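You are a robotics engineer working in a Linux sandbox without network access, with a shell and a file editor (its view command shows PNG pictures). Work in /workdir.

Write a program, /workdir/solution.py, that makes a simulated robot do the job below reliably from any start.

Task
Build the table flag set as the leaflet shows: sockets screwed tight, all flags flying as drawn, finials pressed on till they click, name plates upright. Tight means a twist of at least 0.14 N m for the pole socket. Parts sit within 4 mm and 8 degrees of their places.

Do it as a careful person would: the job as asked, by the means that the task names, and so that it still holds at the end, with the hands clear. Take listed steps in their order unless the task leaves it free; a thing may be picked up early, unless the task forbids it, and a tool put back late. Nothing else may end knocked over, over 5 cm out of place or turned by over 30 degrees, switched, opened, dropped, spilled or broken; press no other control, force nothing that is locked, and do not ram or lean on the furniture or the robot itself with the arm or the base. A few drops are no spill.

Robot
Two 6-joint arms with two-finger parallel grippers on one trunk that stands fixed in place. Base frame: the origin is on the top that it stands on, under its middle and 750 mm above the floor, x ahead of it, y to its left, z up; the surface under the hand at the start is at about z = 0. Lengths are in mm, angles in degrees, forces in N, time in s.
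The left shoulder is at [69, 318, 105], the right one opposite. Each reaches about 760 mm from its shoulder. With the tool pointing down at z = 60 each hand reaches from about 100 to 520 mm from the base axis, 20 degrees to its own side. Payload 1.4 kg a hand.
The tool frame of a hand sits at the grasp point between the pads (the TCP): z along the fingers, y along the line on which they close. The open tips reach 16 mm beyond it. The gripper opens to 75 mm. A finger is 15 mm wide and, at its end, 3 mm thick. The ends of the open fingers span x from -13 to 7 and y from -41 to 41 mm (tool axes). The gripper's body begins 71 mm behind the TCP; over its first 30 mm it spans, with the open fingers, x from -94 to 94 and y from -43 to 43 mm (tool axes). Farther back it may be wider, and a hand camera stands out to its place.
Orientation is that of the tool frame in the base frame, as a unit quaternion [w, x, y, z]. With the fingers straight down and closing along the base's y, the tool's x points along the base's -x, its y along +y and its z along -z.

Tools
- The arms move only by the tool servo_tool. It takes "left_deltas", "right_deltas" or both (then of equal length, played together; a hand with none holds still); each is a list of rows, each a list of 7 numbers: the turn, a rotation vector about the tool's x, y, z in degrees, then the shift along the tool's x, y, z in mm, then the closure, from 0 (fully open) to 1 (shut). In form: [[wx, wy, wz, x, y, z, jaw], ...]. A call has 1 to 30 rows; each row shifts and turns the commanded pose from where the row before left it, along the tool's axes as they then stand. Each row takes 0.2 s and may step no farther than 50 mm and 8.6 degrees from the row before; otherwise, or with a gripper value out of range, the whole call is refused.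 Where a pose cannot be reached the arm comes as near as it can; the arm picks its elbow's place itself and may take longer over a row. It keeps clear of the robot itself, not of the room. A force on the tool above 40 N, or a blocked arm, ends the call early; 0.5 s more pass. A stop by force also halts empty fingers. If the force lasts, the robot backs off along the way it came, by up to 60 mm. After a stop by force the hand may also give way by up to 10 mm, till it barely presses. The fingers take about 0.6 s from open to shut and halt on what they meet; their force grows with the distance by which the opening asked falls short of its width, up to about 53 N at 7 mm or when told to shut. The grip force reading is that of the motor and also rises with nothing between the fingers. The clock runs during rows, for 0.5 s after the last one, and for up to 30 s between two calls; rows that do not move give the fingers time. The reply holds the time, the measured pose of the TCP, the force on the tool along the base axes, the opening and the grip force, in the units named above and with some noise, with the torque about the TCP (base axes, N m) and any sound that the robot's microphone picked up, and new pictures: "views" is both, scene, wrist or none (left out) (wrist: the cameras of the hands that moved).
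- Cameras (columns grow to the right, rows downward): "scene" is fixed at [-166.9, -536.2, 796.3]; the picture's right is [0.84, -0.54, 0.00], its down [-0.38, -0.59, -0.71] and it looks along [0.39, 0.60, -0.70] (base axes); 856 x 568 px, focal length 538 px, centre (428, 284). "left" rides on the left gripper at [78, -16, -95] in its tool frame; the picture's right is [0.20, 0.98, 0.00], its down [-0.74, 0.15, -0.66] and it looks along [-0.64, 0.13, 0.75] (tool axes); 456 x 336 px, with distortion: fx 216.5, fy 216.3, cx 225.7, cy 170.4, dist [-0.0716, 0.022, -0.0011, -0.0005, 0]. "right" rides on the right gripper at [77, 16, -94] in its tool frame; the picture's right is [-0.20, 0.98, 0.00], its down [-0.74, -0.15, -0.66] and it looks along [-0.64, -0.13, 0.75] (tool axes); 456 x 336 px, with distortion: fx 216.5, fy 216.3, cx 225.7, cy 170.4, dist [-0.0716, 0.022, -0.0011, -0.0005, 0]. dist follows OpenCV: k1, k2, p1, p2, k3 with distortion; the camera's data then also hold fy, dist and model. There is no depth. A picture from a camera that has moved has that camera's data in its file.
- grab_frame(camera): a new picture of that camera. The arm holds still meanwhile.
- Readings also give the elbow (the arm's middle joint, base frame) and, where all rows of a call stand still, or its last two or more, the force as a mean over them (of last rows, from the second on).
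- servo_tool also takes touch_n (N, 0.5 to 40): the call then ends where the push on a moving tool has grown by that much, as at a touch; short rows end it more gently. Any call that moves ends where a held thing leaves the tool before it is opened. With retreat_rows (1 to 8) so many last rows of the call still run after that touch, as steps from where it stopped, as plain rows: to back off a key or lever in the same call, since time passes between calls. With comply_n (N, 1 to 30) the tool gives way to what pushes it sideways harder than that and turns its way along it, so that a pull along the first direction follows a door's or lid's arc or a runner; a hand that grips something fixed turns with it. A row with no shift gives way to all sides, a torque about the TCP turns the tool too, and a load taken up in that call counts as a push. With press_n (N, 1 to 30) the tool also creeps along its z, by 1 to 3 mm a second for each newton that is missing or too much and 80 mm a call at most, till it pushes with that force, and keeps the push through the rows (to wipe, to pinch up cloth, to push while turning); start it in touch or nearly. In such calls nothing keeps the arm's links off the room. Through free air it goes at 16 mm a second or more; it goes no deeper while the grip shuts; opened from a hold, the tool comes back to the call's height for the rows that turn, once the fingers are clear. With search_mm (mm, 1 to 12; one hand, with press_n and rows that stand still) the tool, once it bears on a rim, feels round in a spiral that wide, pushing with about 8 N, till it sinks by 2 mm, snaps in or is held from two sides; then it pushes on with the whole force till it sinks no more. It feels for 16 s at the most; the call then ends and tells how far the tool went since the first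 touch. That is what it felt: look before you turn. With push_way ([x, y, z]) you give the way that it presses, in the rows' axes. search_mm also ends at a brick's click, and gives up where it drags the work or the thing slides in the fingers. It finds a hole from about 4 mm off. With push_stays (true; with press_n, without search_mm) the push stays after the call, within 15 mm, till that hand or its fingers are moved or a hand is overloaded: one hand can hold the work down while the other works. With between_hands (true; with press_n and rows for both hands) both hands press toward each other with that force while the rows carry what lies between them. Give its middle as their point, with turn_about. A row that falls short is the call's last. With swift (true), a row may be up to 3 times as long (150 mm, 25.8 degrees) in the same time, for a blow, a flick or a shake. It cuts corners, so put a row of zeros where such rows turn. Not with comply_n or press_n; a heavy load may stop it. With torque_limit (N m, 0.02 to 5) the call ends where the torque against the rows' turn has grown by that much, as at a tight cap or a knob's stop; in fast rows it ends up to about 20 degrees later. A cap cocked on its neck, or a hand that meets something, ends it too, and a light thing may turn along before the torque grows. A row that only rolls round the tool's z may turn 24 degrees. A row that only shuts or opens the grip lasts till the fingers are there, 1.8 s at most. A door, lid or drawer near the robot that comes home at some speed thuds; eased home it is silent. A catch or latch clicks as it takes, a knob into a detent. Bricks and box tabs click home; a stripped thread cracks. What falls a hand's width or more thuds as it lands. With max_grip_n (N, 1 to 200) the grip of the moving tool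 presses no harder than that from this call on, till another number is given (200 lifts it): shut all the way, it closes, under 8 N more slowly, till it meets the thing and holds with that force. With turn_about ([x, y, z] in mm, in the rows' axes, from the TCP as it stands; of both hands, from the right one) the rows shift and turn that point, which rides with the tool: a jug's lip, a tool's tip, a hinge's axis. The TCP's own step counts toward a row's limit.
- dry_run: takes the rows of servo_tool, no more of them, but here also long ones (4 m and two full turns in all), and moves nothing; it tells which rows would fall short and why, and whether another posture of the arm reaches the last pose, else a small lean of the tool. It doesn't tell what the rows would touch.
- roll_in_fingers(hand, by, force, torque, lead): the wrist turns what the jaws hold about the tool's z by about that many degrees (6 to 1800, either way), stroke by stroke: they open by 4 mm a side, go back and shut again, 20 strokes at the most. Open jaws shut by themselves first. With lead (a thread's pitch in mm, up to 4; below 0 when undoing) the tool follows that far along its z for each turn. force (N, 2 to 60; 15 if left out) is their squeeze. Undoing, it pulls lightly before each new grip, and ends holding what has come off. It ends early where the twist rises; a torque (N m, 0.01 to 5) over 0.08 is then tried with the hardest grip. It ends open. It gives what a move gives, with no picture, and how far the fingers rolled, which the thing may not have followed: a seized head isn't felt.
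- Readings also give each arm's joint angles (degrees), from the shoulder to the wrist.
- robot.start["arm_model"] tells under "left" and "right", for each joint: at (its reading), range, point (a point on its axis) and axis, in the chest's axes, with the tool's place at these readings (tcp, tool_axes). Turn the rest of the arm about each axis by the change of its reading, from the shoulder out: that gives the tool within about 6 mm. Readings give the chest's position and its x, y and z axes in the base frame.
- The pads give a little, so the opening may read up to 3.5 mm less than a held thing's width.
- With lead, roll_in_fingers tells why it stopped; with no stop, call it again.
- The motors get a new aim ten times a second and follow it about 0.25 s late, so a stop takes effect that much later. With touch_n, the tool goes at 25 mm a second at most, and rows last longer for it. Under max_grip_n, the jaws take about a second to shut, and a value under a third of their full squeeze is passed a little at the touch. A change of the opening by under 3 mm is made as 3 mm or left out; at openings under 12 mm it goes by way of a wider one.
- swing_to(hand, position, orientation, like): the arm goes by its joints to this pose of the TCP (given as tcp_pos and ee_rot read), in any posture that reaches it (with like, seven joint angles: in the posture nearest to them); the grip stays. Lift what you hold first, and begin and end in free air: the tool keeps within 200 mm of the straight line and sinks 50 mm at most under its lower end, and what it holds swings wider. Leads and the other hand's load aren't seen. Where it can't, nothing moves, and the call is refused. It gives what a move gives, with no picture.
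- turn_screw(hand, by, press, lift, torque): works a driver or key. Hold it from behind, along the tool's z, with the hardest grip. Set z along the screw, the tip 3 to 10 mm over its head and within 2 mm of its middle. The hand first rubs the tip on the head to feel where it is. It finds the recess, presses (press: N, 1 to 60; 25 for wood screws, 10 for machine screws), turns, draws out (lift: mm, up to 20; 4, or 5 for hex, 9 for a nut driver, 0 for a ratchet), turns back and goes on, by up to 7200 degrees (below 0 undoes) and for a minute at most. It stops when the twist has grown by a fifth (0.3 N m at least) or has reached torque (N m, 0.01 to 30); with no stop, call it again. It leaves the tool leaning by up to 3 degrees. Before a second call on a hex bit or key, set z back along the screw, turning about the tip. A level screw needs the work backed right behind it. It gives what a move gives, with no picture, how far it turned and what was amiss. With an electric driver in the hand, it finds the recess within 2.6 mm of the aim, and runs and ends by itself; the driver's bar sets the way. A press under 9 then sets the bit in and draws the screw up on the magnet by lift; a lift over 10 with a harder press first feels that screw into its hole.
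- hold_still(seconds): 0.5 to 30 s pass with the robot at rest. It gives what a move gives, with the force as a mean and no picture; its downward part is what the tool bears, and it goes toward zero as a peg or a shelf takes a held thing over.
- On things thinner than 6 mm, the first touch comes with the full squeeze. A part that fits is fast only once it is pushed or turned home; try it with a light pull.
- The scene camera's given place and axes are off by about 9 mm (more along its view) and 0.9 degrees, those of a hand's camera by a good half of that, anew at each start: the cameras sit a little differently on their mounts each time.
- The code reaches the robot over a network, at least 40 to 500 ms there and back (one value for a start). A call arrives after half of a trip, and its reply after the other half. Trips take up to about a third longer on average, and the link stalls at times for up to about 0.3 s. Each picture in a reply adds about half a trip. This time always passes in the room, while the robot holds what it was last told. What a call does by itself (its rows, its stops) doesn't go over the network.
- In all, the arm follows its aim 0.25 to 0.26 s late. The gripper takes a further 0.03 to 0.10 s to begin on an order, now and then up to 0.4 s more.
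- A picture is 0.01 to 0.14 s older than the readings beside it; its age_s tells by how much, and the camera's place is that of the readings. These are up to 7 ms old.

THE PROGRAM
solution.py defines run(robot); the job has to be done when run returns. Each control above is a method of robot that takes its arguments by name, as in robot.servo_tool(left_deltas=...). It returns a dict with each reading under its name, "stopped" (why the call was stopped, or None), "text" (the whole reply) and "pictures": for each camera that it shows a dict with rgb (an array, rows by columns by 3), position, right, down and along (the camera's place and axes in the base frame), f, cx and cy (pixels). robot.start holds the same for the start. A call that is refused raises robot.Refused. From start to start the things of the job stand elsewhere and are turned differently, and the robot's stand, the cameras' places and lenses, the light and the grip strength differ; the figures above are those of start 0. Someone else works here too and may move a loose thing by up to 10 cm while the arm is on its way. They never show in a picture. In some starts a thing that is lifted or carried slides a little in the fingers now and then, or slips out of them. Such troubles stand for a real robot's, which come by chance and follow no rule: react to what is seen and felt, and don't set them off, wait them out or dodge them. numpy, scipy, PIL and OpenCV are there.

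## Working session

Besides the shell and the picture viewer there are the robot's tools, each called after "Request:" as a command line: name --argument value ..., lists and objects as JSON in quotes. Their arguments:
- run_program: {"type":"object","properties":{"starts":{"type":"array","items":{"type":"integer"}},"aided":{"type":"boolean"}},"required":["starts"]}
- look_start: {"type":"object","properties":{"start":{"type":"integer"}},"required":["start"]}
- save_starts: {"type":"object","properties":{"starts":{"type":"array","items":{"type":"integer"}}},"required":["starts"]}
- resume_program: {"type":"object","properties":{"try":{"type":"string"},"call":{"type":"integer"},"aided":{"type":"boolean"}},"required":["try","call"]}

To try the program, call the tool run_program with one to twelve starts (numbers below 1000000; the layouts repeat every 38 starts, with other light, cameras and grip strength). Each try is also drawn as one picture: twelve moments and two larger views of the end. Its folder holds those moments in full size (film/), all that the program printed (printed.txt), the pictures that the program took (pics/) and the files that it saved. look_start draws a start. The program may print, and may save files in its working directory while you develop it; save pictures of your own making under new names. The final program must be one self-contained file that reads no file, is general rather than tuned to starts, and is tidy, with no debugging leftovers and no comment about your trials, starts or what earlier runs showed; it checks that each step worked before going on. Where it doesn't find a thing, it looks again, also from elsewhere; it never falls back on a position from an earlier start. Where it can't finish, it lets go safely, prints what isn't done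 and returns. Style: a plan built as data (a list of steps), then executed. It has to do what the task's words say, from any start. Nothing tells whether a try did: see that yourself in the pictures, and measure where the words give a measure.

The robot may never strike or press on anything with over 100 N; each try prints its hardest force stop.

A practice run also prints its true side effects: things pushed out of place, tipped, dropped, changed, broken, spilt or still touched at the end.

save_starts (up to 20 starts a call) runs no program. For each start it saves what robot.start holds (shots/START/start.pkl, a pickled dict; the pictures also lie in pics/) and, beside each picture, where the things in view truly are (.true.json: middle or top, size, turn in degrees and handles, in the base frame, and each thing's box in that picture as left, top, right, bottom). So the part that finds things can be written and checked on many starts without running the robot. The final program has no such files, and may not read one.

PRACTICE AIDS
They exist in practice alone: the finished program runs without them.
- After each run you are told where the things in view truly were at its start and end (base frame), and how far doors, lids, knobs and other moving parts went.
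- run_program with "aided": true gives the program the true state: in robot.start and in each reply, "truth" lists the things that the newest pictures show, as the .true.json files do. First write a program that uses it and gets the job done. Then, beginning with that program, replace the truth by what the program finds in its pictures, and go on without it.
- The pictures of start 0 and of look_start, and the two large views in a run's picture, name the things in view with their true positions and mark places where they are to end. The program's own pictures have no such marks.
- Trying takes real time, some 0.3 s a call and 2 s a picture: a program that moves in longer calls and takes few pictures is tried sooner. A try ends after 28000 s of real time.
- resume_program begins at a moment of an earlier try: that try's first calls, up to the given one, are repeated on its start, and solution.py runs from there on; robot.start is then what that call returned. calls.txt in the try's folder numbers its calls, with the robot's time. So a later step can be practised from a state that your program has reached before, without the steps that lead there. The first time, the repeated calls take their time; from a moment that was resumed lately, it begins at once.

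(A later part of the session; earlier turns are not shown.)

```bash
cd /workdir && python path.py 036_start49 865 897 901 902 | cut -c1-900; python lag.py 036_start49 886 903 | cut -c1-200; cat src/g_planning.py
```

```text
901 right Chinese flag[ 385. -139.] [166, 172, 171, 171, 172, 168, 160, 151, 142, 132, 122, 112, 101, 90, 80, 69, 59, 50, 41, 34, 27, 21, 16, 10, 5, 4, -8, -14, -13, -23] German flag[ 176. -117.] [86, 87, 87, 86, 84, 82, 79, 74, 69, 63, 56, 49, 40, 32, 23, 18, 18, 24, 29, 32, 37, 41, 46, 52, 56, 62, 68, 67, 66, 65] pole[ 387. -141.] [239, 242, 247, 246, 248, 245, 240, 238, 237, 231, 222, 212, 201, 190, 179, 168, 157, 146, 136, 127, 111, 97, 79, 59, 44, 31, 19, 6, -7, -14] pole[ 283. -130.] [192, 186, 179, 172, 165, 159, 153, 145, 137, 128, 118, 108, 99, 91, 82, 72, 61, 49, 38, 27, 17, 9, 4, 0, -9, -6, -4, 8, 13, 13] socket[ 387. -141.] [271, 277, 276, 268, 262, 256, 249, 241, 233, 224, 215, 205, 194, 183, 172, 161, 150, 139, 129, 120, 112, 104, 98, 90, 74, 57, 41, 26, 12, 4] finial[ 384. -141.] [271, 275, 278, 278, 272, 265, 258, 250, 240, 230, 220, 209, 198, 187, 175, 164, 152, 141, 132
902 right Chinese flag[ 385. -139.] [-19, -10, -16, -8, 8, 25, 41, 55, 63, 65] pole[ 387. -141.] [-8, -10, -17, -8, 7, 23, 40, 54, 61, 64] pole[ 283. -130.] [17, 25, 34, 43, 53, 62, 72, 81, 86, 87] socket[ 387. -141.] [14, 19, 22, 25, 32, 31, 38, 51, 55, 56] finial[ 384. -141.] [-11, -8, 3, 13, 21, 37, 54, 61, 66, 68] office flag[ 281. -130.] [19, 27, 35, 37, 46, 57, 65, 71, 77, 79]
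886 r [ 97.3 -63.2 144.   33.6  54.7  22.5] [ 0.3 -0.5  2.1  0.  -0.2 -0.1] []
887 r [ 97.3 -63.2 144.   33.6  54.7  22.5] [ 0.3 -0.5  2.1  0.  -0.2 -0.1] []
888 r [ 97.5 -63.3 144.2  34.   53.9  22.6] [ 2.7 12.9 38.4 10.7  0.2 -2. ] []
889 r [ 97.4 -63.3 144.3  34.3  53.5  22.6] [ 7.6 25.4 65.4 18.3 -0.5 -4.3] []
890 r [ 97.3 -63.3 144.3  34.3  53.4  22.6] [10.6 39.1 87.  25.  -1.3 -5.8] []
891 r [ 97.3 -63.3 144.3  34.3  53.4  22.6] [ 12.4  51.3 101.8  30.   -2.   -6.7] []
892 r [ 97.3 -63.3 144.3  34.3  53.4  22.6] [ 13.7  61.1 112.2  33.8  -2.5  -7.4] []
893 r [ 97.3 -63.3 144.3  34.3  53.4  22.6] [ 14.9  71.6 121.8  37.5  -3.1  -8. ] []
894 r [ 97.3 -63.3 144.3  34.3  53.4  22.6] [ 16.1  82.7 130.7  41.3  -3.7  -8.5] []
895 r [107.  -70.8 145.8  -4.3  69.1   3.7] [  7.2  -8.7 111.8  29.   -3.9  -5.7] []
896 r [119.7 -60.1 152.6 -88.1  70.1 -52.2] [  1.  -28.9  42.   16.5  -4.5  -3. ] []
897 r [119.7 -60.1 152.6 -87.5  70.1 -52. ] [  0.4 -27.9  41.8  16.2  -4.7  -2.9] []
898 r [119.6 -59.  152.6 -88.   69.1 -51.9] [ -67.7 -130.7   65.1   56.7  -15.9  -65.7] []
899 r [122.3 -61.6 154.3 -87.6  67.7 -47.3] [-135.5   91.2  336.4   58.5 -101.7  -25.7] []
901 r [ 32.4   1.8 114.   40.    2.1  -8.9] [-17.4   4.6   2.8   0.7   2.3  -0.2] []
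902 r [  4.7  21.4 103.   72.9 -15.5  -1.3] [-0.7 -0.5 -0.9 -0.1 -0.9  1. ] []
903 r [  4.6  21.5 102.9  73.1 -15.5  -1.3] [-0.9 -0.9 -0.7 -0.1 -0.7  0.9] []


# ---------------------------------------------------------------- keeping clear

FAR = 30.0  # clearances beyond this all count the same
TRAVEL_MARGIN = 14.0
RETREATS = ((0, 35), (40, 0), (0, 80), (40, 60), (90, 0), (0, 140), (90, 120))  # back along the fingers, and up
JOINT_WEIGHTS = np.array([1.3, 1.3, 1.1, 1, 1, 0.9])


def gap_to_things(balls, things):
    """For each set of balls (..., n, 4), the least gap to the table and the things."""
    flat = balls.reshape(-1, 4)
    gaps = np.minimum(flat[:, 2] - flat[:, 3], FAR)
    lows, highs = (flat[:, :3] - flat[:, 3:] - FAR).T.copy(), (flat[:, :3] + flat[:, 3:] + FAR).T.copy()
    low_all, high_all = lows.min(1), highs.max(1)
    for thing in things:
        low, high = thing.bounds()
        if (low < high_all).all() and (high > low_all).all():
            near = np.flatnonzero(np.all([(lows[k] < high[k]) & (highs[k] > low[k]) for k in range(3)], 0))
            if len(near):
                gaps[near] = np.minimum(gaps[near], thing.distance(flat[near, :3]) - flat[near, 3])
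    return gaps.reshape(balls.shape[:-1]).min(-1)


def gap_between(some, others):
    apart = length(some[..., :, None, :3] - others[..., None, :, :3]) - some[..., :, None, 3] - others[..., None, :, 3]
    return apart.min((-1, -2))


class Space:
    """The room that one arm has: things stand in it, and the other arm keeps still in the given posture."""

    def __init__(self, arm, things, other, other_joints, hand):
        self.arm, self.things, self.hand = arm, things, hand
        rough = other.hand(other.width)[2 * len(FINGER_BALLS) - 1:]
        self.other = np.concatenate([other.body(other_joints), moved_balls(other.frames(other_joints)[6], np.concatenate([rough, FINGER_HULL]))])

    def clearance(self, q):
        q = np.atleast_2d(q)
        if len(q) > 400:
            return np.concatenate([self.clearance(part) for part in np.array_split(q, len(q) // 300 + 1)])
        tool, body = self.arm.frames(q)[:, 6], self.arm.body(q)
        hand = moved_balls(tool, self.hand)
        gaps = gap_to_things(np.concatenate([hand, body[:, 4:]], 1), self.things)
        rough = np.concatenate([hand[:, 2 * len(FINGER_BALLS)::2], hand[:, 2 * len(FINGER_BALLS) + len(HAND_BALLS)][:, None],
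                                moved_balls(tool, FINGER_HULL)], 1)
        guarded = moved_balls(tool, GUARDED_HULL)
        gaps = np.min([gaps, gap_between(rough, body[:, :12]) - 4, gap_between(guarded, body[:, 2:3]), gap_between(guarded, GUARDED_FEET)], 0)
        return np.minimum(gaps, gap_between(np.concatenate([rough, body[:, 6:]], 1), self.other) - 10)

    def route(self, start, goal, margin=TRAVEL_MARGIN):
        """Postures through which the arm gets from start to goal in straight lines of its joints, or None."""
        arm, ends = self.arm, np.array([start, goal])
        end_tools, end_gaps = arm.frames(ends)[:, 6], self.clearance(ends)

        def advance(a, b):
            """How far the way from one posture to another is free."""
            line = np.linspace(a, b, int(np.abs(a - b).max() / 1.6) + 3)
            for first in range(0, len(line), 24):
                tools = arm.frames(line[first:first + 24])[:, 6]
                away = length(tools[:, None, :3, 3] - end_tools[:, :3, 3]) + 50 * length(tools[:, None, :3, Z] - end_tools[:, :3, Z])
                tight = self.clearance(line[first:first + 24]) < np.minimum(margin, (end_gaps - 1.5 + 0.12 * away).min(1))
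                if tight.any():
                    return line[int(0.8 * (first + tight.argmax()))]
            return b

        def grow(tree, target):
            chain = tree[length((np.array([chain[-1] for chain in tree]) - target) * JOINT_WEIGHTS).argmin()]
            longer = chain + [advance(chain[-1], target)]
            tree += [longer] * int(np.abs(longer[-1] - chain[-1]).max() > 2)
            return longer

        def shortened(chain):
            last = next((k for k in range(len(chain) - 1, 1, -1) if advance(chain[0], chain[k]) is chain[k]), 1)
            return [chain[last]] + (shortened(chain[last:]) if last < len(chain) - 1 else [])

        if advance(start, goal) is goal:
            return [goal]
        rng, trees, routes = np.random.default_rng(0), ([[start]], [[goal]]), []
        for count in range(900):
            own, other = trees[count % 2], trees[1 - count % 2]
            root = own[rng.integers(len(own)) * (count >= 2 * len(RETREATS))][-1]
            if count < 2 * len(RETREATS) or rng.random() < 0.4:
                tool, (back, up) = arm.frames(root)[6], RETREATS[count // 2 % len(RETREATS)]
                target = arm.solve(nudge(tool, np.r_[up * UP - back * tool[:3, Z], 0, 0, 0] + rng.normal(size=6) * (count > 30) * (15, 15, 15, 8, 8, 8)))
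            else:
                target = root + rng.choice([0, 0.5]) * (ends.mean(0) - root) + rng.normal(size=6) * rng.choice([8, 16, 30]) - (0, 10, 0, 5, 0, 0)
            if np.isfinite(target).all():
                one = grow(own, np.clip(target, JOINT_LOW + arm.build.zero + 3, JOINT_HIGH + arm.build.zero - 3))
                two = grow(other, one[-1])
                if two[-1] is one[-1]:
                    routes.append(shortened((one + two[-2::-1])[::1 - count % 2 * 2]))
            if len(routes) * count > 60:
                break
        if not routes and margin > 8:
            return self.route(start, goal, margin - 3.5)
        return min(routes, key=lambda stops: (length(np.diff([start] + stops, axis=0) * JOINT_WEIGHTS) + 25).sum(), default=None)
```

```bash
cd /workdir && python - <<'E'
from cl import *
import glob,os
for d in sorted(glob.glob('runs/036*')):
    L=load(os.path.basename(d)); print(d[-2:],[i+1 for i,c in enumerate(L) if c[0]=='swing_to'][2:],end=' | ')
import pickle
print()
for d in glob.glob('runs/034*0'):
    print(open(d+'/printed.txt').read()[:600])
E
cat x4.py | head -30; ./seg.sh 036_start50 837 16 170 | grep -v -E "scores|confirmed|board seen|pick miss|side view"; python - <<'E'
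from tt import *
track('036_start50','set base',0,1012)
E
python t43.py 036_start50 858 859 860 861 867 868 | cut -c1-330
```

```text
46 [282, 390, 453, 517, 852] | 47 [188, 296] | 48 [111, 178, 286, 397, 414, 622] | 49 [184, 318, 429, 461, 838, 867, 900, 942, 944, 948, 950, 952, 955, 969, 971, 979, 984, 986, 988, 991, 1001, 1003, 1006, 1009, 1011] | 50 [149, 263, 393, 749, 856, 863, 870, 901, 906] | 51 [92, 159, 261, 388, 1146] | 52 [212, 337, 482] | 53 [190, 251, 255, 336, 449, 706, 712, 715, 717, 720, 722, 725, 881] | 54 [152, 255] | 55 [157, 214, 340, 385, 589] | 
1081

import pickle,time
def run(robot):
    cell=Cell(robot)
    for arm in cell.arms: cell.rise(arm)
    for arm in cell.arms: cell.go(arm,mirrored(PARKED,arm.side)); arm.renew_aim()
    rng=np.random.default_rng(int(robot.start['left_tcp_pos'][0]*10)); out=[]; t0=time.time()
    while time.time()-t0<330:
        arm=cell.arms[rng.integers(2)]
        q=rng.uniform((-120,-70,95,-30,-80,-116),(120,45,174,87,80,116))
        if rng.random()<.6: q[3]=rng.uniform(50,87)
        T=links(arm.stated_root,q)[6]
        if T[2,3]<5 or T[2,Z]>0.4 or T[0,3]<-20: continue
        qs=np.linspace(arm.aim,q,31); tools=links(arm.stated_root,qs)[:,6]
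        steps=untwist(inverse(tools[:-1])@tools[1:]); rows=[[*map(float,s[3:]),*map(float,s[:3]),0.6] for s in steps]
        try: r=robot.dry_run(**{arm.name+'_deltas':rows})
        except robot.Refused as e: print('refused',e); continue
        out.append((arm.side,qs,{k:v for k,v in r.items() if k!='pictures'}))
    pickle.dump(out,open('dry.pkl','wb')); print(len(out))
== ck 837 clock 2183 cpu 97 next 0 fly the China flag
## fly the China flag 0
move: right cost 16.4 w 60 grasp at [ 0.47 12.04 30. ] tilt 90 goal [320.7 60.72 16.86] lean 90
in hand: width 60.2 support 0.84 n 102 [-0.21 -0.07 -0.28 -2.37 0.4 0.49] [0.34 0.09 0.08 0.18 0.6 0.42]
move: right cost 12.3 w 60 grasp at [ 1.29 7.27 29.91] tilt 91 goal [283.06 149.37 16.86] lean 90
the Chinese flag has slid in the fingers (0.55)
in hand: width 59.8 support 0.87 n 94 [-0.32 0.14 -2.63 2.84 -0.7 0.2 ] [0.39 0.12 0.13 0.15 0.67 0.47]
TROUBLE at call 861 ['stops so far: 1', 'stopped in row 9 (right hand): the arm was blocked (hand on something outside); the commanded pose is now the measured one']
fly the China flag: the right arm was stopped: stopped in row 9 (right hand): the arm was blocked (hand on something outside); the commanded pose is now the measured one
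in hand: width 59.8 support 0.83 n 92 [ 0.15 0.01 -0.05 -0.04 -0.08 -0.12] [0.41 0.13 0.1 0.23 0.66 0.46]
== ck 862 clock 2243 cpu 101 next 0 fly the China flag
7 (314, -47, 17, 1, 0); 858 (293, 14, 45, 6, 96); 862 (293, 12, 45, 6, 93); 865 (294, 11, 45, 6, 92); 880 (294, 9, 45, 6, 90); 
858 servo right 1 [281.0, 129.3, 71.1] [52.4, 42.5, 0.0, 62.9, 69.1, 74.4, 93.9] F [2.2, -1.1, 5.4] []
859 servo right 7 [283.9, 134.3, 74.1] [52.6, 38.9, 0.0, 68.9, 62.1, 74.8, 95.8] F [8.2, 2.3, 17.7] []
860 servo right 9 [285.4, 133.8, 74.0] [52.5, 38.5, 0.0, 69.6, 61.4, 74.9, 96.2] F [2.8, -0.4, 18.3] []
861 servo right 9 [289.0, 133.6, 76.1] [52.2, 38.1, 0.0, 69.7, 60.9, 75.3, 96.4] F [2.1, 1.2, 1.1] ['stops so far: 1', 'stopped in row 9 (right hand): the arm was blocked (hand on something outside); the commanded pose is now the measured one']
867 servo right 9 [279.3, 135.4, 75.0] [52.8, 38.5, 0.0, 69.8, 61.8, 73.7, 97.3] F [5.4, 6.6, 20.6] ['stops so far: 1']
868 servo right 9 [279.5, 133.2, 76.7] [52.6, 38.4, 0.0, 69.4, 62.7, 73.6, 97.1] F [1.7, 2.1, 0.9] ['stops so far: 2', 'stopped in row 9 (right hand): the arm was blocked (hand on something outside); the commanded pose is now the measured one']
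```

```bash
cd /workdir && python - <<'E'
import pickle,numpy as np
out=pickle.load(open('runs/034_start0/dry.pkl','rb'))
seen=set()
for s,qs,r in out:
    t=r['text']; import re; key=re.sub(r'[-\d.]+','#',t)[:60]
    if key not in seen and len(seen)<5: seen.add(key); print({k:(v if k!='text' else v[:330]) for k,v in r.items() if not k.startswith(('left','right','chest'))})
E
cat > t44.py <<'E'
from lag import *
import glob,os
for d in sorted(glob.glob('runs/036*')):
    run=os.path.basename(d); L=load(run); lg={n:(h,c,read,r) for n,h,c,read,r in lags(run)}
    for i,c in enumerate(L):
        if c[0]=='swing_to' and i>10 and not any(x[2]['stopped'] for x in L[i-9:i]) and i in lg and not (run[-2:]=='49' and i>900):
            h,cm,read,r=lg[i]; root=shift(60,300*SIDES[h]); 
            print(run[-2:],i,h[0],len(L[i-1][1][h+'_deltas']),read.round(),offset(links(root,read)[6],cm).round(),'dt',round(r['clock']-L[i-2][2]['clock'],1))
E
python t44.py
```

```text
{'stopped': None, 'text': 'every row is in reach', 'every row is in reach': ''}
{'stopped': None, 'text': "right hand would fall short: row 22, 23, 24, 25, 26, 27, 28, 29, 30 (row 22: the arm would meet the robot's body; short by 11.0 mm and 3.0 degrees; no clear posture reaches the last pose from here)"}
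{'stopped': None, 'text': "right hand would fall short: row 17, 18, 19, 20, 21, 22, 23, 24, 25, 26, 27, 28, 29, 30 (row 17: the arm would meet the robot's body; short by 3.0 mm and 1.0 degrees; no clear posture reaches the last pose from here)"}
{'stopped': None, 'text': "right hand would fall short: row 24, 25, 26, 27, 28, 29, 30 (row 24: the arm would meet the robot's body; short by 6.0 mm and 2.0 degrees; no clear posture reaches the last pose from here; it does with the tool turned by [0.0, -10.0, 11.0] degrees about the base axes)"}
{'stopped': None, 'text': "right hand would fall short: row 30 (row 30: the arm would meet the robot's body; short by 3.0 mm and 3.0 degrees; no clear posture reaches the last pose from here; it does with the tool turned by [-9.0, 8.0, -9.0] degrees about the base axes)"}
46 516 l 20 [ 31. -25.  85.  67.   2.  -4.] [ 7. -0.  3. -1. -2. -2.] dt 5.0
46 851 r 23 [ 66. -84. 148.  41.  12.  46.] [-3. -1. -2. -1. -0.  0.] dt 5.6
48 110 l 20 [-55.  -4. 117.  68.   5. -95.] [ 4.  2.  0. -2.  3.  2.] dt 5.1
48 413 l 21 [-29. -14. 134.  59.  52. -91.] [ 3.  5.  6. -0. -0.  0.] dt 5.0
48 621 r 18 [ 91.  -3.  76.  76. -39. -39.] [-112.  -85.   85.   -5.   53.  -16.] dt 2.0
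49 460 l 20 [-38.  40.  61.  55.  43.   8.] [-10.   2.  -1.   0.   1.   0.] dt 4.8
49 837 r 7 [ 61.  36.  15.  82. -41.  26.] [-278.  114.  310.   44.  -26.   71.] dt 1.0
49 866 r 28 [120. -60. 153. -89.  70. -51.] [  3. -30. 145.  44.  -8.  -7.] dt 2.0
49 899 r 24 [122. -62. 154. -88.  68. -47.] [-135.   91.  336.   59. -102.  -26.] dt 1.1
50 748 l 16 [ 32. -25.  84.  69.   4.  -1.] [ 4.  1.  8. -1. -2. -1.] dt 4.3
50 855 r 8 [-27. -37.  66.  72.  58. -64.] [-234. -590.  467.  -90.    2.   36.] dt 0.8
50 900 r 15 [ 50.  40.  66.  63. -20.  90.] [ 35.  11.  30.   5. -10.   1.] dt 3.6
51 91 l 5 [-25.   8. 104.  65.   3. -94.] [-3.  3.  2. -4. -1. -1.] dt 1.7
51 1145 l 12 [-66.  25.  46.  86.  -3. -86.] [-1.  1. 10. -1.  1. -0.] dt 3.4
53 250 r 27 [ 34.   4. 110.  38. -12.  50.] [  89. -147.   46.  -28.   34.   40.] dt 0.9
53 254 r 16 [-28. -26.  86.  69.   1.   3.] [ 392. -228.  348.  -30.   33.   37.] dt 4.0
53 705 l 5 [-28.   1.  89.  79.  -6. -88.] [-5.  2. -5. -0. -0.  0.] dt 1.7
53 711 l 19 [-36. -38. 131.  32. -13. -53.] [10. -9. 28. -4. -4. -0.] dt 4.8
53 714 l 1 [-36. -38. 131.  32. -12. -53.] [ 10. -14.  32.  -5.  -5.  -1.] dt 0.8
53 716 l 15 [  3. -19. 117.  61.  57.  25.] [-22. -20.  28.  -8.   3.  -2.] dt 3.6
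53 719 l 1 [  3. -19. 117.  59.  56.  26.] [-13. -21.  35.  -8.  -1.  -2.] dt 0.8
53 721 l 15 [  8.   3. 104.  72.  57. -38.] [12. -5. 19. -4. -5.  1.] dt 3.6
53 724 l 1 [  7.   3. 105.  72.  57. -38.] [15. -3. 22. -4. -5.  1.] dt 0.8
53 880 r 14 [-11. -22.  97.  74.   8.  12.] [  1.  67. -88.   6.  18.   7.] dt 3.4
55 156 l 17 [-38.  18.  92.  66.   5. -98.] [ 1.  1.  3. -4. -1. -1.] dt 4.7
55 588 l 15 [-22. -32. 108.  83.  42. -49.] [ 5.  5.  6.  0. -1.  0.] dt 3.8
```

```bash
cd /workdir && cat > t45.py <<'E'
from cl import *
import glob,os,re
for d in sorted(glob.glob('runs/036*')):
    run=os.path.basename(d); L=load(run)
    for i,(n,k,r) in enumerate(L,1):
        x=[l for l in r['text'].split('\n') if not re.match(r'(left_|right_|chest|clock|truth|heard|stops so far|stopped in row|picture|$)',l)]
        if x and not(run[-2:]=='49' and i>900): print(run[-2:],i,n[:5],[l[:210] for l in x][:2],[a for a in r if not re.match('left_|right_|chest|clock|text|stopped|truth|heard',a)])
E
python t45.py | cut -c1-330 | head -40
```

```text
46 1 servo ["left joints allow a turn about the tool's z of: [70.0, -180.0]"] ["left joints allow a turn about the tool's z of"]
46 3 servo ["right joints allow a turn about the tool's z of: [120.0, -120.0]"] ["right joints allow a turn about the tool's z of"]
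46 5 servo ["right joints allow a turn about the tool's z of: [130.0, -130.0]"] ["right joints allow a turn about the tool's z of"]
46 6 servo ["left joints allow a turn about the tool's z of: [90.0, -100.0]"] ["left joints allow a turn about the tool's z of"]
46 7 servo ["left joints allow a turn about the tool's z of: [90.0, -100.0]"] ["left joints allow a turn about the tool's z of"]
46 8 servo ["left joints allow a turn about the tool's z of: [20.0, -230.0]"] ["left joints allow a turn about the tool's z of"]
46 9 servo ["left joints allow a turn about the tool's z of: [20.0, -230.0]"] ["left joints allow a turn about the tool's z of"]
46 10 servo ["left joints allow a turn about the tool's z of: [30.0, -210.0]"] ["left joints allow a turn about the tool's z of"]
46 11 servo ["left joints allow a turn about the tool's z of: [30.0, -210.0]"] ["left joints allow a turn about the tool's z of"]
46 12 servo ["left joints allow a turn about the tool's z of: [10.0, -240.0]"] ["left joints allow a turn about the tool's z of"]
46 13 servo ["left joints allow a turn about the tool's z of: [10.0, -240.0]"] ["left joints allow a turn about the tool's z of"]
46 14 servo ["left joints allow a turn about the tool's z of: [80.0, -160.0]"] ["left joints allow a turn about the tool's z of"]
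46 15 servo ["left joints allow a turn about the tool's z of: [80.0, -160.0]"] ["left joints allow a turn about the tool's z of"]
46 16 servo ["left joints allow a turn about the tool's z of: [150.0, -110.0]"] ["left joints allow a turn about the tool's z of"]
46 17 servo ["left joints allow a turn about the tool's z of: [150.0, -110.0]"] ["left joints allow a turn about the tool's z of"]
46 18 servo ["left joints allow a turn about the tool's z of: [10.0, -10.0]"] ["left joints allow a turn about the tool's z of"]
46 19 servo ["left joints allow a turn about the tool's z of: [10.0, -10.0]"] ["left joints allow a turn about the tool's z of"]
46 20 servo ["left joints allow a turn about the tool's z of: [220.0, -10.0]"] ["left joints allow a turn about the tool's z of"]
46 21 servo ["left joints allow a turn about the tool's z of: [220.0, -10.0]"] ["left joints allow a turn about the tool's z of"]
46 22 servo ["left joints allow a turn about the tool's z of: [230.0, -10.0]"] ["left joints allow a turn about the tool's z of"]
46 23 servo ["left joints allow a turn about the tool's z of: [230.0, -10.0]"] ["left joints allow a turn about the tool's z of"]
46 24 servo ["left joints allow a turn about the tool's z of: [240.0, -20.0]"] ["left joints allow a turn about the tool's z of"]
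46 25 servo ["left joints allow a turn about the tool's z of: [240.0, -20.0]"] ["left joints allow a turn about the tool's z of"]
46 26 servo ["left joints allow a turn about the tool's z of: [140.0, -140.0]"] ["left joints allow a turn about the tool's z of"]
46 27 servo ["left joints allow a turn about the tool's z of: [140.0, -140.0]"] ["left joints allow a turn about the tool's z of"]
46 28 servo ["left joints allow a turn about the tool's z of: [150.0, -90.0]"] ["left joints allow a turn about the tool's z of"]
46 29 servo ["left joints allow a turn about the tool's z of: [150.0, -90.0]"] ["left joints allow a turn about the tool's z of"]
46 30 servo ["left joints allow a turn about the tool's z of: [240.0, -10.0]"] ["left joints allow a turn about the tool's z of"]
46 31 servo ["left joints allow a turn about the tool's z of: [240.0, -10.0]"] ["left joints allow a turn about the tool's z of"]
46 32 servo ["left joints allow a turn about the tool's z of: [230.0, -20.0]"] ["left joints allow a turn about the tool's z of"]
46 33 servo ["left joints allow a turn about the tool's z of: [230.0, -20.0]"] ["left joints allow a turn about the tool's z of"]
46 34 servo ["left joints allow a turn about the tool's z of: [120.0, -130.0]"] ["left joints allow a turn about the tool's z of"]
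46 35 servo ["right joints allow a turn about the tool's z of: [100.0, -90.0]"] ["right joints allow a turn about the tool's z of"]
46 36 servo ["right joints allow a turn about the tool's z of: [100.0, -90.0]"] ["right joints allow a turn about the tool's z of"]
46 37 servo ["right joints allow a turn about the tool's z of: [230.0, -20.0]"] ["right joints allow a turn about the tool's z of"]
46 38 servo ["right joints allow a turn about the tool's z of: [230.0, -20.0]"] ["right joints allow a turn about the tool's z of"]
46 39 servo ["right joints allow a turn about the tool's z of: [210.0, -30.0]"] ["right joints allow a turn about the tool's z of"]
46 40 servo ["right joints allow a turn about the tool's z of: [210.0, -30.0]"] ["right joints allow a turn about the tool's z of"]
46 41 servo ["right joints allow a turn about the tool's z of: [240.0, -10.0]"] ["right joints allow a turn about the tool's z of"]
46 42 servo ["right joints allow a turn about the tool's z of: [240.0, -10.0]"] ["right joints allow a turn about the tool's z of"]Traceback (most recent call last):
  File "/workdir/t45.py", line 7, in <module>
    if x and not(run[-2:]=='49' and i>900): print(run[-2:],i,n[:5],[l[:210] for l in x][:2],[a for a in r if not re.match('left_|right_|chest|clock|text|stopped|truth|heard',a)])
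                                            ~~~~~^^^^^^^^^^^^^^^^^^^^^^^^^^^^^^^^^^^^^^^^^^^^^^^^^^^^^^^^^^^^^^^^^^^^^^^^^^^^^^^^^^^^^^^^^^^^^^^^^^^^^^^^^^^^^^^^^^^^^^^^^^^^^^^^^
BrokenPipeError: [Errno 32] Broken pipe
```

```bash
cd /workdir && sed -i "s/(left_|right_|chest|clock|truth|heard/(left_|right_|left joints allow|right joints allow|chest|clock|truth|heard/; s/,\[a for a in r if.*$/)/" t45.py && python t45.py > /tmp/t45.txt; wc -l /tmp/t45.txt; cut -c1-230 /tmp/t45.txt | head -12; python - <<'E'
from cl import *
for run,n in (('036_start48',621),('036_start49',837),('036_start50',855),('036_start53',250),('036_start53',880)):
    L=load(run); print(run,n,[len(list(L[m-1][1].values())[0]) for m in range(n-2,n+1)],[L[m-1][2]['clock'] for m in range(n-3,n+1)],[l[:200] for l in L[n-1][2]['text'].split('\n') if not l.startswith(('left_','right_','chest','truth','left joints','right joints'))])
E
```

```text
30 /tmp/t45.txt
48 108 servo ["left hand out of reach, approached as far as the arm can: row 1 (row 1: the arm can't take that pose from this posture; short by 0.0 mm and 4.0 degrees)"]
48 620 servo ["right hand out of reach, approached as far as the arm can: row 18 (row 18: the arm would meet the robot's body; short by 7.0 mm and 3.0 degrees)"]
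48 621 servo ["right hand out of reach, approached as far as the arm can: row 7 (row 7: the arm would meet the robot's body; short by 27.0 mm and 5.0 degrees)"]
49 836 servo ["right hand out of reach, approached as far as the arm can: row 19 (row 19: the arm can't take that pose from this posture; short by 29.0 mm and 6.0 degrees)"]
49 837 servo ["right hand out of reach, approached as far as the arm can: row 1 (row 1: the arm can't take that pose from this posture; short by 21.0 mm and 3.0 degrees)"]
49 857 servo ["right hand out of reach, approached as far as the arm can: row 3 (row 3: the arm would meet the robot's body; short by 7.0 mm and 2.0 degrees)"]
49 858 servo ["right hand out of reach, approached as far as the arm can: row 1 (row 1: the arm would meet the robot's body; short by 5.0 mm and 1.0 degrees)"]
49 859 servo ["right hand out of reach, approached as far as the arm can: row 1 (row 1: the arm would meet the robot's body; short by 5.0 mm and 1.0 degrees)"]
49 860 servo ["right hand out of reach, approached as far as the arm can: row 1 (row 1: the arm would meet the robot's body; short by 4.0 mm and 1.0 degrees)"]
49 861 servo ["right hand out of reach, approached as far as the arm can: row 1 (row 1: the arm would meet the robot's body; short by 4.0 mm and 1.0 degrees)"]
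49 862 servo ["right hand out of reach, approached as far as the arm can: row 1 (row 1: the arm would meet the robot's body; short by 4.0 mm and 1.0 degrees)"]
49 864 servo ['right hand out of reach, approached as far as the arm can: row 3 (row 3: joint 4 at its end (1 is at the shoulder); short by 24.0 mm and 6.0 degrees)']
036_start48 621 [1, 30, 18] [1670.6, 1671.4, 1676.7, 1678.7] ['clock: 1678.7', "right hand out of reach, approached as far as the arm can: row 7 (row 7: the arm would meet the robot's body; short by 27.0 mm and 5.0 degrees)"]
036_start49 837 [1, 30, 7] [2442.6, 2443.5, 2448.8, 2449.8] ['clock: 2449.8', "right hand out of reach, approached as far as the arm can: row 1 (row 1: the arm can't take that pose from this posture; short by 21.0 mm and 3.0 degrees)"]
036_start50 855 [30, 30, 8] [2215.7, 2224.2, 2225.0, 2225.8] ['clock: 2225.8', 'right hand out of reach, approached as far as the arm can: row 1 (row 1: joint 4 at its end (1 is at the shoulder); short by 17.0 mm and 6.0 degrees)']
036_start53 250 [1, 30, 27] [696.0, 696.8, 700.5, 701.4] ['clock: 701.4', 'right hand out of reach, approached as far as the arm can: row 1 (row 1: the arm would meet the other arm; short by 25.0 mm and 6.0 degrees)']
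036_start53 880 [1, 30, 14] [2422.4, 2423.2, 2429.4, 2432.8] ['clock: 2432.8']
```

```bash
cd /workdir && sed -n 13,30p /tmp/t45.txt | grep -v "^49" | sed 's/hand out of reach, approached as far as the arm can//' | cut -c1-200; cat > t46.py <<'E'
from S import *
from cl import load
np.set_printoptions(precision=0,suppress=True,linewidth=170)
def cmds(run):
    cmd={}
    for n,(name,k,r) in enumerate(load(run),1):
        for h,side in SIDES.items():
            if name=='swing_to' and k['hand']==h: cmd[h]=pose(Rotation.from_quat(np.roll(k['orientation'],-1)).as_matrix(),k['position'])
            elif h+'_deltas' in k and h in cmd:
                T=[]
                for row in k[h+'_deltas']: cmd[h]=cmd[h]@twist(np.r_[row[3:6],row[:3]]); T.append(cmd[h])
                yield n,h,np.array(T),r
import re
for run,ns in (('48',(108,620)),('49',(836,)),('50',(853,)),('53',(249,879))):
    for n,h,T,r in cmds('036_start'+run):
        if n in ns:
            m=re.search(r'arm can: row (\d+)',r['text']); k=int(m.group(1))-1 if m else len(T)-1
            q=solve_joints(shift(60,300*SIDES[h]),T); print(run,n,h,len(T),k,'tcp',T[k,:3,3]); 
            for j in sorted({0,max(k-2,0),max(k-1,0),k}): print('     ',j,q[j])
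            print('   read',r[h+'_joint angles'],'other',r[('left' if h=='right' else 'right')+'_joint angles'])
E
python t46.py; grep -n "JOINT_LOW\b.*=\|GUARDED" src/*.py | cut -c1-260 | head; grep -n -A22 "^def solve_joints" src/*.py | cut -d- -f3- | head -30
```

```text
50 854 servo ['right : row 1 (row 1: joint 4 at its end (1 is at the shoulder); short by 16.0 mm and 3.0 degrees)']
50 855 servo ['right : row 1 (row 1: joint 4 at its end (1 is at the shoulder); short by 17.0 mm and 6.0 degrees)']
51 88 servo ["left : row 1 (row 1: the arm can't take that pose from this posture; short by 0.0 mm and 3.0 degrees)"]
53 249 servo ['right : row 12 (row 12: the arm would meet the other arm; short by 4.0 mm and 2.0 degrees)']
53 250 servo ['right : row 1 (row 1: the arm would meet the other arm; short by 25.0 mm and 6.0 degrees)']
53 252 servo ['right : row 2 (row 2: the arm would meet the other arm; short by 7.0 mm and 1.0 degrees)']
53 879 servo ["right : row 25 (row 25: the arm can't take that pose from this posture; short by 15.0 mm and 4.0 degrees)"]
55 154 servo ["left : row 1 (row 1: the arm can't take that pose from this posture; short by 0.0 mm and 4.0 degrees)"]
48 108 left 2 0 tcp [164.  68.  58.]
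      0 [-27.  19. 132.  54.  56. -59.]
   read [26.7, 18.6, 0.0, 132.0, 56.3, 30.1, 59.3] other [-29.2, -25.6, 0.0, 85.9, 66.7, 90.0, 0.9]
48 620 right 30 17 tcp [-36.  18. 365.]
      0 [ 47.  -3. 102.  59. -54.  42.]
      15 [ 85.  -3.  68.  72. -44. -27.]
      16 [ 88.  -3.  66.  73. -43. -31.]
      17 [ 90.  -3.  64.  74. -43. -36.]
   read [89.5, -1.7, 0.0, 64.1, 72.9, 46.9, -32.9] other [-32.8, -25.6, 0.0, 86.1, 70.7, 87.9, -2.6]
49 836 right 30 18 tcp [133. 128. 391.]
      0 [ 49.  36.  75.  53.   1. -84.]
      16 [ 61.  nan  nan  nan -40.  18.]
      17 [ 62.  nan  nan  nan -42.  24.]
      18 [ 62.  nan  nan  nan -45.  31.]
   read [61.2, 35.0, 0.0, 15.3, 83.0, 48.5, 24.1] other [-31.5, -25.1, 0.0, 86.5, 70.6, 90.7, 0.1]
50 853 right 30 29 tcp [  19. -460.  522.]
      0 [  16.   29.   81.   66.   14. -101.]
      27 [124. -16.  74. 212. -43. 101.]
      28 [128. -18.  72. 213. -41. 105.]
      29 [132. -20.  71. 213. -40. 109.]
   read [-35.5, -39.3, 0.0, 67.1, 68.7, 141.2, -69.6] other [-30.3, -25.0, 0.0, 84.9, 68.1, 88.9, 1.6]
53 249 right 30 11 tcp [329. -40. 113.]
      0 [ 24.  24.  99.  47. -54.  24.]
      9 [ 31.   7. 110.  41. -20.  46.]
      10 [ 33.   4. 110.  39. -14.  49.]
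      11 [ 35.   2. 111.  37.  -8.  52.]
   read [33.8, 4.2, 0.0, 109.9, 38.5, 78.5, 50.4] other [43.6, 20.5, 0.0, 94.1, 67.4, 89.6, -90.1]
53 879 right 30 24 tcp [ 160. -194.  512.]
      0 [62. 26. 89. 57. -9. 56.]
      22 [ 14. -20.  46.  84. -32.  -2.]
      23 [ 11. -23.  44.  84. -34.  -5.]
      24 [-172.   -9.   48.  220.   36.  171.]
   read [31.2, -25.8, 0.0, 46.0, 81.0, 76.3, -1.1] other [-31.0, -25.1, 0.0, 84.8, 71.9, 92.0, 1.1]
src/a_geometry.py:110:JOINT_LOW = np.array([-148, -88, 2, -88, -82, -118.0])
src/b_shapes.py:138:GUARDED_HULL = np.array([(-10, 33, 4, 23), (-10, -33, 4, 23), (-10, 37, -61, 31), (-10, -37, -61, 31), (-55, 0, -64, 66)])
src/b_shapes.py:139:GUARDED_FEET = np.array([(60, 300 * side + y, 10, 48) for side in (1, -1) for y in (-72, -36, 0, 36, 72)])
src/f_arm.py:66:        return np.nan_to_num(np.minimum(read - JOINT_LOW, JOINT_HIGH - read).min(-1), nan=-99)
src/g_planning.py:48:        guarded = moved_balls(tool, GUARDED_HULL)
src/g_planning.py:49:        gaps = np.min([gaps, gap_between(rough, body[:, :12]) - 4, gap_between(guarded, body[:, 2:3]), gap_between(guarded, GUARDED_FEET)], 0)
src/a_geometry.py:123:def solve_joints(root, goal, tool=TOOL):
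    """The joint angles that give a tool pose, elbow up; NaN where it is too far."""
    T = inverse(root @ JOINT_STEPS[0]) @ goal @ inverse(tool)
    swing = np.arctan2(T[..., 1, 3], T[..., 0, 3])
    T = turn(Z, -np.degrees(swing)) @ T
    pitch = (np.arctan2(T[..., 0, 2], T[..., 2, 2]) + 1) % (2 * np.pi) - 1
    out = T[..., 0, 3] - JOINT_STEPS[1][0, 3] - WRIST * np.sin(pitch)
    up = T[..., 2, 3] - WRIST * np.cos(pitch)
    a, b = UPPER_ARM, np.hypot(FOREARM, ELBOW_STEP)
    cosine = (out ** 2 + up ** 2 - a ** 2 - b ** 2) / (2 * a * b)
    bend = np.arccos(np.where(np.abs(cosine) < 0.985, cosine, np.nan))
    shoulder = np.arctan2(out, up) - np.arctan2(b * np.sin(bend), a + b * np.cos(bend))
    elbow = bend + np.arctan2(ELBOW_STEP, FOREARM)
    return np.degrees(np.stack([swing, shoulder, elbow, pitch - shoulder - elbow,
                                -np.arcsin(np.clip(T[..., 1, 2], -1, 1)), np.arctan2(T[..., 1, 0], T[..., 1, 1])], -1))


def joint_torques(frames, points, force):
    """The torques (N m) that a force at a point puts on the six joints."""
    axes = np.stack([frames[..., k, :3, axis] for k, axis in enumerate(JOINT_AXES)], -2)
    return (np.cross(points[..., None, :] - frames[..., :6, :3, 3], force) * axes).sum(-1) / 1000
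```

```bash
cd /workdir && cat > t47.py <<'E'
from off import *
import off
cell=off.load('036_start49',865); arm=cell.arms[1]
read=np.array([97.3,-63.2,144,33.6,54.7,22.5]); q=arm.build.true_joints(read,0)
for f in (0,9,12,15,20,27):
    a=q+arm.push_offset(q,f); tool=arm.frames(a)[6]; body=arm.body(a); g=moved_balls(tool,GUARDED_HULL)
    print(f,a,tool[:3,3],[round(float(gap_between(g,body[k:k+1])),0) for k in range(8)],gap_between(g,GUARDED_FEET).round(),gap_to_things(np.concatenate([g,body[4:]]),[MAST]).round())
print(arm.body(q)[:14].round())
E
python t47.py; sed -n 118,140p src/b_shapes.py; ./seg.sh 036_start52 832 30 150 | grep -E "press|peck|top seen|move|in hand" | head -20;  ./seg.sh 036_start52 877 20 150 | grep -E "press|peck|top seen"; grep -h "^    press" runs/036*/out.txt | grep snap | awk '{print $2}' | sort -n | uniq -c | tr '\n' ' '
```

```text
0 [ 95.8 -62.6 144.2  35.7  54.2  21.8] [ 163.2 -124.2  201.3] [162.0, 133.0, 98.0, 119.0, 140.0, 167.0, 199.0, 230.0] 157.0 30.0
9 [ 95.9 -61.6 146.6  43.4  51.   21.9] [ 159.  -137.8  161.2] [135.0, 107.0, 74.0, 98.0, 122.0, 152.0, 186.0, 220.0] 120.0 30.0
12 [ 95.9 -61.3 147.5  45.9  49.9  21.9] [ 157.6 -144.   148.5] [126.0, 99.0, 67.0, 91.0, 116.0, 147.0, 182.0, 216.0] 107.0 30.0
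15 [ 95.9 -61.  148.3  48.5  48.8  21.9] [ 156.3 -151.   136.3] [118.0, 90.0, 59.0, 85.0, 110.0, 142.0, 178.0, 212.0] 94.0 30.0
20 [ 95.9 -60.5 149.6  52.8  47.   22. ] [ 154.2 -164.3  117. ] [100.0, 76.0, 47.0, 73.0, 100.0, 133.0, 170.0, 205.0] 73.0 30.0
27 [ 95.9 -59.7 151.6  58.7  44.5  22. ] [ 151.3 -186.2   92.9] [71.0, 50.0, 23.0, 57.0, 85.0, 120.0, 158.0, 194.0] 44.0 30.0
[[  60. -300.   27.   50.]
 [  59. -295.   67.   46.]
 [  57. -280.  102.   48.]
 [  61. -324.  125.   38.]
 [  64. -364.  146.   38.]
 [  68. -403.  167.   38.]
 [  71. -443.  188.   38.]
 [  75. -478.  206.   38.]
 [  78. -513.  224.   48.]
 [  74. -484.  264.   42.]
 [  70. -448.  294.   33.]
 [  65. -408.  300.   33.]
 [  61. -369.  306.   33.]
 [  57. -330.  312.   33.]]
FINGER = np.array([(TIP, 5.8, -5.6, 2.7), (-11.5, 6, -28.5, 7.4), (-38, 6, -47, 18.5), (-50, 6, -90, 23), (-62, 6, -92, 23)])
FINGER_PIECES = {side: [Solid([(x, side * y, z) for z, front, back, thick in FINGER[k:k + 2] for x in (front, back) for y in (0, thick)], "grip")
                        for k in range(4)] for side in (1, -1)}
PALM = box((-94, 13), (-45, 45), (-105, -52))


def finger_balls():
    balls = []
    for z, count in ((14.3, 4), (10, 4), (5, 4), (0, 4), (-6, 5), (-13, 5), (-21, 4), (-30, 4), (-40, 4), (-54, 6)):
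        front, back, thick = (np.interp(-z, -FINGER[:, 0], FINGER[:, k]) for k in (1, 2, 3))
        balls += [(x, thick / 2, z, thick / 2) for x in np.linspace(front - thick / 2, back + thick / 2, count)]
    return np.array(balls)


FINGER_BALLS = finger_balls()
FINGER_HULL = np.array([(-5, 0, 0, 22), (-25, 0, -35, 38)])
HAND_BALLS = np.array([(x, y, -73, 14) for x in (-82, -56, -30, -4) for y in (-31, -10, 10, 31)]
                      + [(-83, y, -100, 14) for y in (-25, 0, 25)] + [(-44, 0, z, 32) for z in (-100, -130, -165)]
                      + [(x, 0, -122 + (x + 15) / 8, 13) for x in (-5, 15, 35, 55, 70)])
# The robot keeps this wider hull of a hand off its own shoulders and feet, and then falls short of the pose asked.
GUARDED_HULL = np.array([(-10, 33, 4, 23), (-10, -33, 4, 23), (-10, 37, -61, 31), (-10, -37, -61, 31), (-55, 0, -64, 66)])
GUARDED_FEET = np.array([(60, 300 * side + y, 10, 48) for side in (1, -1) for y in (-72, -36, 0, 36, 72)])
LINK_BALLS = (np.array([(0, 0, -75, 50), (5, 0, -35, 46), (20, 0, 0, 48)]),
== ck 832 clock 2255 cpu 163 next 0 press on the Germany finial
## press on the Germany finial 0
move: left cost 3.8 w 15.2 grasp at [-10.5 0. 16.35] tilt 52 goal [203.38 25. 185.89] lean 0
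in hand: width 15.4 support 0.91 n 58 [1.57 0.01 0.25 0.09 1.45 0.02] [0.86 0.18 0.1 0.65 1.41 0.99]
move: left cost 1.1 w 15.2 grasp at [-10.46 -0. 15.03] tilt 54 goal [203.38 25. 185.89] lean 0
in hand: width 15.4 support 0.77 n 59 [-0.81 -0.16 -0.05 -0.3 -1.1 -0.06] [0.87 0.18 0.09 0.62 1.53 0.99]
in hand: width 15.4 support 0.67 n 97 [-0.14 -0.03 0.03 -0.1 0.03 -0.02] [0.43 0.17 0.09 0.66 1.06 0.99]
top seen 0.75 n 223 [-2.38 1.74 -1.92] [0.38 0.12 0.11] from foot [ 0.03 2.43 -4.77]
peck [0. 0.] above [ 0.07 -0.15 2.4 ] reached [-5.75 1.63 1.75] [-5.85 -0.34 1.22] [ 0.8 1.9 -0.4]
in hand: width 15.4 support 0.76 n 59 [ 0.16 -0.03 -0.08 -0.36 0.28 -0. ] [0.89 0.18 0.1 0.62 1.55 0.99]
in hand: width 15.4 support 0.69 n 99 [-0.95 -0.11 0.05 0.01 0.37 -0.05] [0.39 0.16 0.09 0.64 1.08 0.99]
top seen 0.80 n 218 [ 2.31 0.51 -0.09] [0.37 0.12 0.11] from foot [ 3.57 0.85 -5.39]
peck [0. 0.] above [ 0.35 -0.05 2.03] reached [-3.1 1.41 -4.46] [-3.1 1.41 -4.46] [ 0.9 -2. 4.1]
press 9 [-0.96 -1.51 -1.76] [0.2 0.5 8.2] 15.4 
press 15 [-0.83 -1.91 -2.93] [-0.1 0.2 14.5] 15.4 
press 20 [-1.37 -2.91 -6.3 ] [ 2. 1.6 18.1] 15.4 
press 24 [-1.17 -2.84 -8.79] [ 1.7 1. 21.4] 15.4 
press 27 [-1.26 -3.85 -9.35] [ 1.5 3.6 22.4] 15.4 
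press 30 [-1.87 -5.09 -9.81] [ 1.7 1.7 26.9] 15.3 
press 33 [ -1.93 -5.15 -10.22] [ 1.3 0.4 31.4] 15.3 
== ck 877 clock 2367 cpu 168 next 0 press on the Germany finial
## press on the Germany finial 1
top seen 0.74 n 216 [-3.4 0.81 -1.07] [0.12 0.37 0.09] from foot [-1.1 1.25 -3.1 ]
peck [0. 0.] above [-0.02 0.23 1.78] reached [-2.72 0.42 -6.9 ] [-2.72 0.42 -6.9 ] [ 1.1 -1.2 2.2]
press 9 [-0.75 -1.18 -3.28] [ 0.4 -0.2 8.1] 15.1 
press 15 [-1.12 -1.54 -7.83] [ 1.4 0.8 13.4] 15.1 snap
      1 9       7 15       7 20       1 33 
```

```bash
cd /workdir && cat >> t47.py <<'E'
sp=Space(arm,[],cell.arms[0],mirrored(PARKED,1),arm.hand(15,load=False))
for f in (0,9,12,15,20,27):
    a=q+arm.push_offset(q,f); body=arm.body(a); tool=arm.frames(a)[6]
    print(f,sp.clearance(a),'wrist-shoulder',gap_between(body[14:],body[:3]).round(),gap_between(body[14:],body[3:8]).round(),'hand',gap_between(moved_balls(tool,sp.hand),body[:3]).round(),gap_between(moved_balls(tool,sp.hand),body[3:8]).round())
import pickle,re
# data from dry runs: first short row vs model
D=[]
for fn in ('0','1'):
    for s,qs,r in pickle.load(open(f'runs/034_start{fn}/dry.pkl','rb')):
        m=re.search(r"\(row (\d+): ([^;]*);",r['text']); k=int(m.group(1)) if m else 31
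        a=cell.arms[s<0]; sp=Space(a,[MAST],cell.other(a),mirrored(PARKED,-s),a.hand(30,load=False))
        if m and 'body' in m.group(2): D.append((sp.clearance(a.build.true_joints(qs[k],0))[0],*qs[k]))
D=np.array(D); print(len(D),np.percentile(D[:,0],[50,80,90,95,99])); print(D[D[:,0]>12][:14])
E
python t47.py | tail -22; sed -n 140,146p src/b_shapes.py
```

```text
 [  57. -280.  102.   48.]
 [  61. -324.  125.   38.]
 [  64. -364.  146.   38.]
 [  68. -403.  167.   38.]
 [  71. -443.  188.   38.]
 [  75. -478.  206.   38.]
 [  78. -513.  224.   48.]
 [  74. -484.  264.   42.]
 [  70. -448.  294.   33.]
 [  65. -408.  300.   33.]
 [  61. -369.  306.   33.]
 [  57. -330.  312.   33.]]
0 [22.3] wrist-shoulder 112.0 116.0 hand 26.0 73.0
9 [-12.5] wrist-shoulder 91.0 103.0 hand -9.0 44.0
12 [-23.9] wrist-shoulder 84.0 96.0 hand -20.0 34.0
15 [-34.9] wrist-shoulder 77.0 90.0 hand -31.0 25.0
20 [-52.2] wrist-shoulder 66.0 80.0 hand -48.0 11.0
27 [-62.1] wrist-shoulder 51.0 65.0 hand -58.0 -8.0
816 [-15.   -7.1  -3.2  -0.    6. ]
[[ 19.1 -75.6  -4.5 138.7  64.4 -48.3 -60.5]
 [ 21.4  54.6  -3.5 137.8  79.  -76.7 -79.4]
 [ 19.4  40.1 -48.8 161.9  12.8 -27.6   9.3]]
LINK_BALLS = (np.array([(0, 0, -75, 50), (5, 0, -35, 46), (20, 0, 0, 48)]),
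              np.array([(0, 0, z, 38) for z in (50, 95, 140, 185, 225)] + [(0, 0, 264, 48)]),
              np.array([(-35, 0, 35, 42)] + [(-60, 0, z, 33) for z in (75, 115, 155, 195)] + [(-60, 0, 245, 38)]),
              np.array([(0, 0, 74, 34), (-58, 0, 74, 40), (-45, 0, 35, 30)]))


def moved_balls(T, balls):
```

```bash
cd /workdir && cat > t48.py <<'E'
from off import *
import off
cell=off.load('036_start54',260)
s=cell.loose(SOCKET)[0]; print(s.pose[:3,3],s.middle(),s.pose[:3,2],[ (t.kind.name,t.pose[:3,3]) for t in cell.things if length(t.middle()-s.middle())<200])
s.pose=squared_up(s.pose)
for arm in cell.arms:
  for grips in (SOCKET_GRIPS,SOCKET_END_GRIPS):
    tools=s.pose@grips.tools; hand=work_hand(arm,grips)
    a=np.flatnonzero((np.abs(tools[:,2,Y])<.55)&(tools[:,2,Z]<.2)&above_table(tools,hand)); c=reach_costs(arm,tools[a],35); b=a[np.isfinite(c)]
    sp=cell.space(arm,hand,[s]); r=room_costs(sp,tools[b],35) if len(b) else []
    print(arm.name,grips.width,len(a),len(b),np.isfinite(r).sum())
    if len(b):
        q=arm.solve(tools[b]); cl=sp.clearance(q); e=Space(arm,[],cell.other(arm),mirrored(PARKED,-arm.side),hand).clearance(q); o=np.argsort(-cl)[:4]
        print(cl[o],e[o],'max self',e.max(),q[o],sep='\n')
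E
python t48.py; python vv.py 036_start54 socket 110 3 256 258 262
```

```text
[147.1 339.7  14.8] [154.  322.   14.7] [ 0.4 -0.9 -0. ] [('arm foot', array([ 60., 300.,   0.])), ('pole board', array([283. , 392.3,  -0. ])), ('pole', array([223.4, 461.1,   7.3])), ('socket', array([275.7, 229.7,  23.1])), ('socket', array([147.1, 339.7,  14.8]))]
left 17.3 633 442 0
[6.9 6.4 6.3 6.2]
[6.9 6.4 6.3 6.3]
max self
7.060072241973572
[[  4.   -0.1 136.1  73.6   8.5  74.7]
 [ -2.5   2.3 135.6  73.3   4.7  69.3]
 [ 20.1  -1.7 136.9  75.7  -7.1 -91.5]
 [  8.6  -1.4 136.2  73.7  13.6  78.4]]
left 38 60 26 0
[-1.7 -3.8 -5.9 -8.5]
[-0.3 -1.3 -5.9 -8.5]
max self
-0.28019021172970326
[[ 18.4  17.  129.1  72.    1.7  -2.7]
 [ 18.4  16.8 130.   71.2   1.7  -2.7]
 [ 18.2   9.  132.8  68.8   1.4  -3.1]
 [ 18.1   8.9 133.7  68.    1.4  -3.1]]
right 17.3 633 35 0
[-1.6 -2.4 -2.9 -2.9]
[-1.6 -0.1 -2.8 -2.9]
max self
-0.10457813833065188
[[ 75.3  57.5  51.5  32.7 -25.7 -26.5]
 [ 75.   56.4  53.5  31.8 -25.9 -26.8]
 [ 75.4  58.   51.2  32.4 -25.7 -26.4]
 [ 75.5  58.6  49.3  33.6 -25.6 -26.3]]
right 38 60 0 0Traceback (most recent call last):
  File "/workdir/vv.py", line 19, in <module>
    v=vload(run,c); ts=[t for t in v.things if kind in t.kind.name]
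  File "/workdir/vv.py", line 7, in vload
    d=pickle.load(open(f'/workdir/runs/{run}/views/{call:04d}.pkl','rb')); v=unpack(d); v.things=[Thing(KINDS[n],p) for n,p,h in d['things']]; v.held=next((t for t,x in zip(v.things,d['things']) if x[2]),None); return v
                  ~~~~^^^^^^^^^^^^^^^^^^^^^^^^^^^^^^^^^^^^^^^^^^^^^^^^^^
FileNotFoundError: [Errno 2] No such file or directory: '/workdir/runs/036_start54/views/0256.pkl'
```

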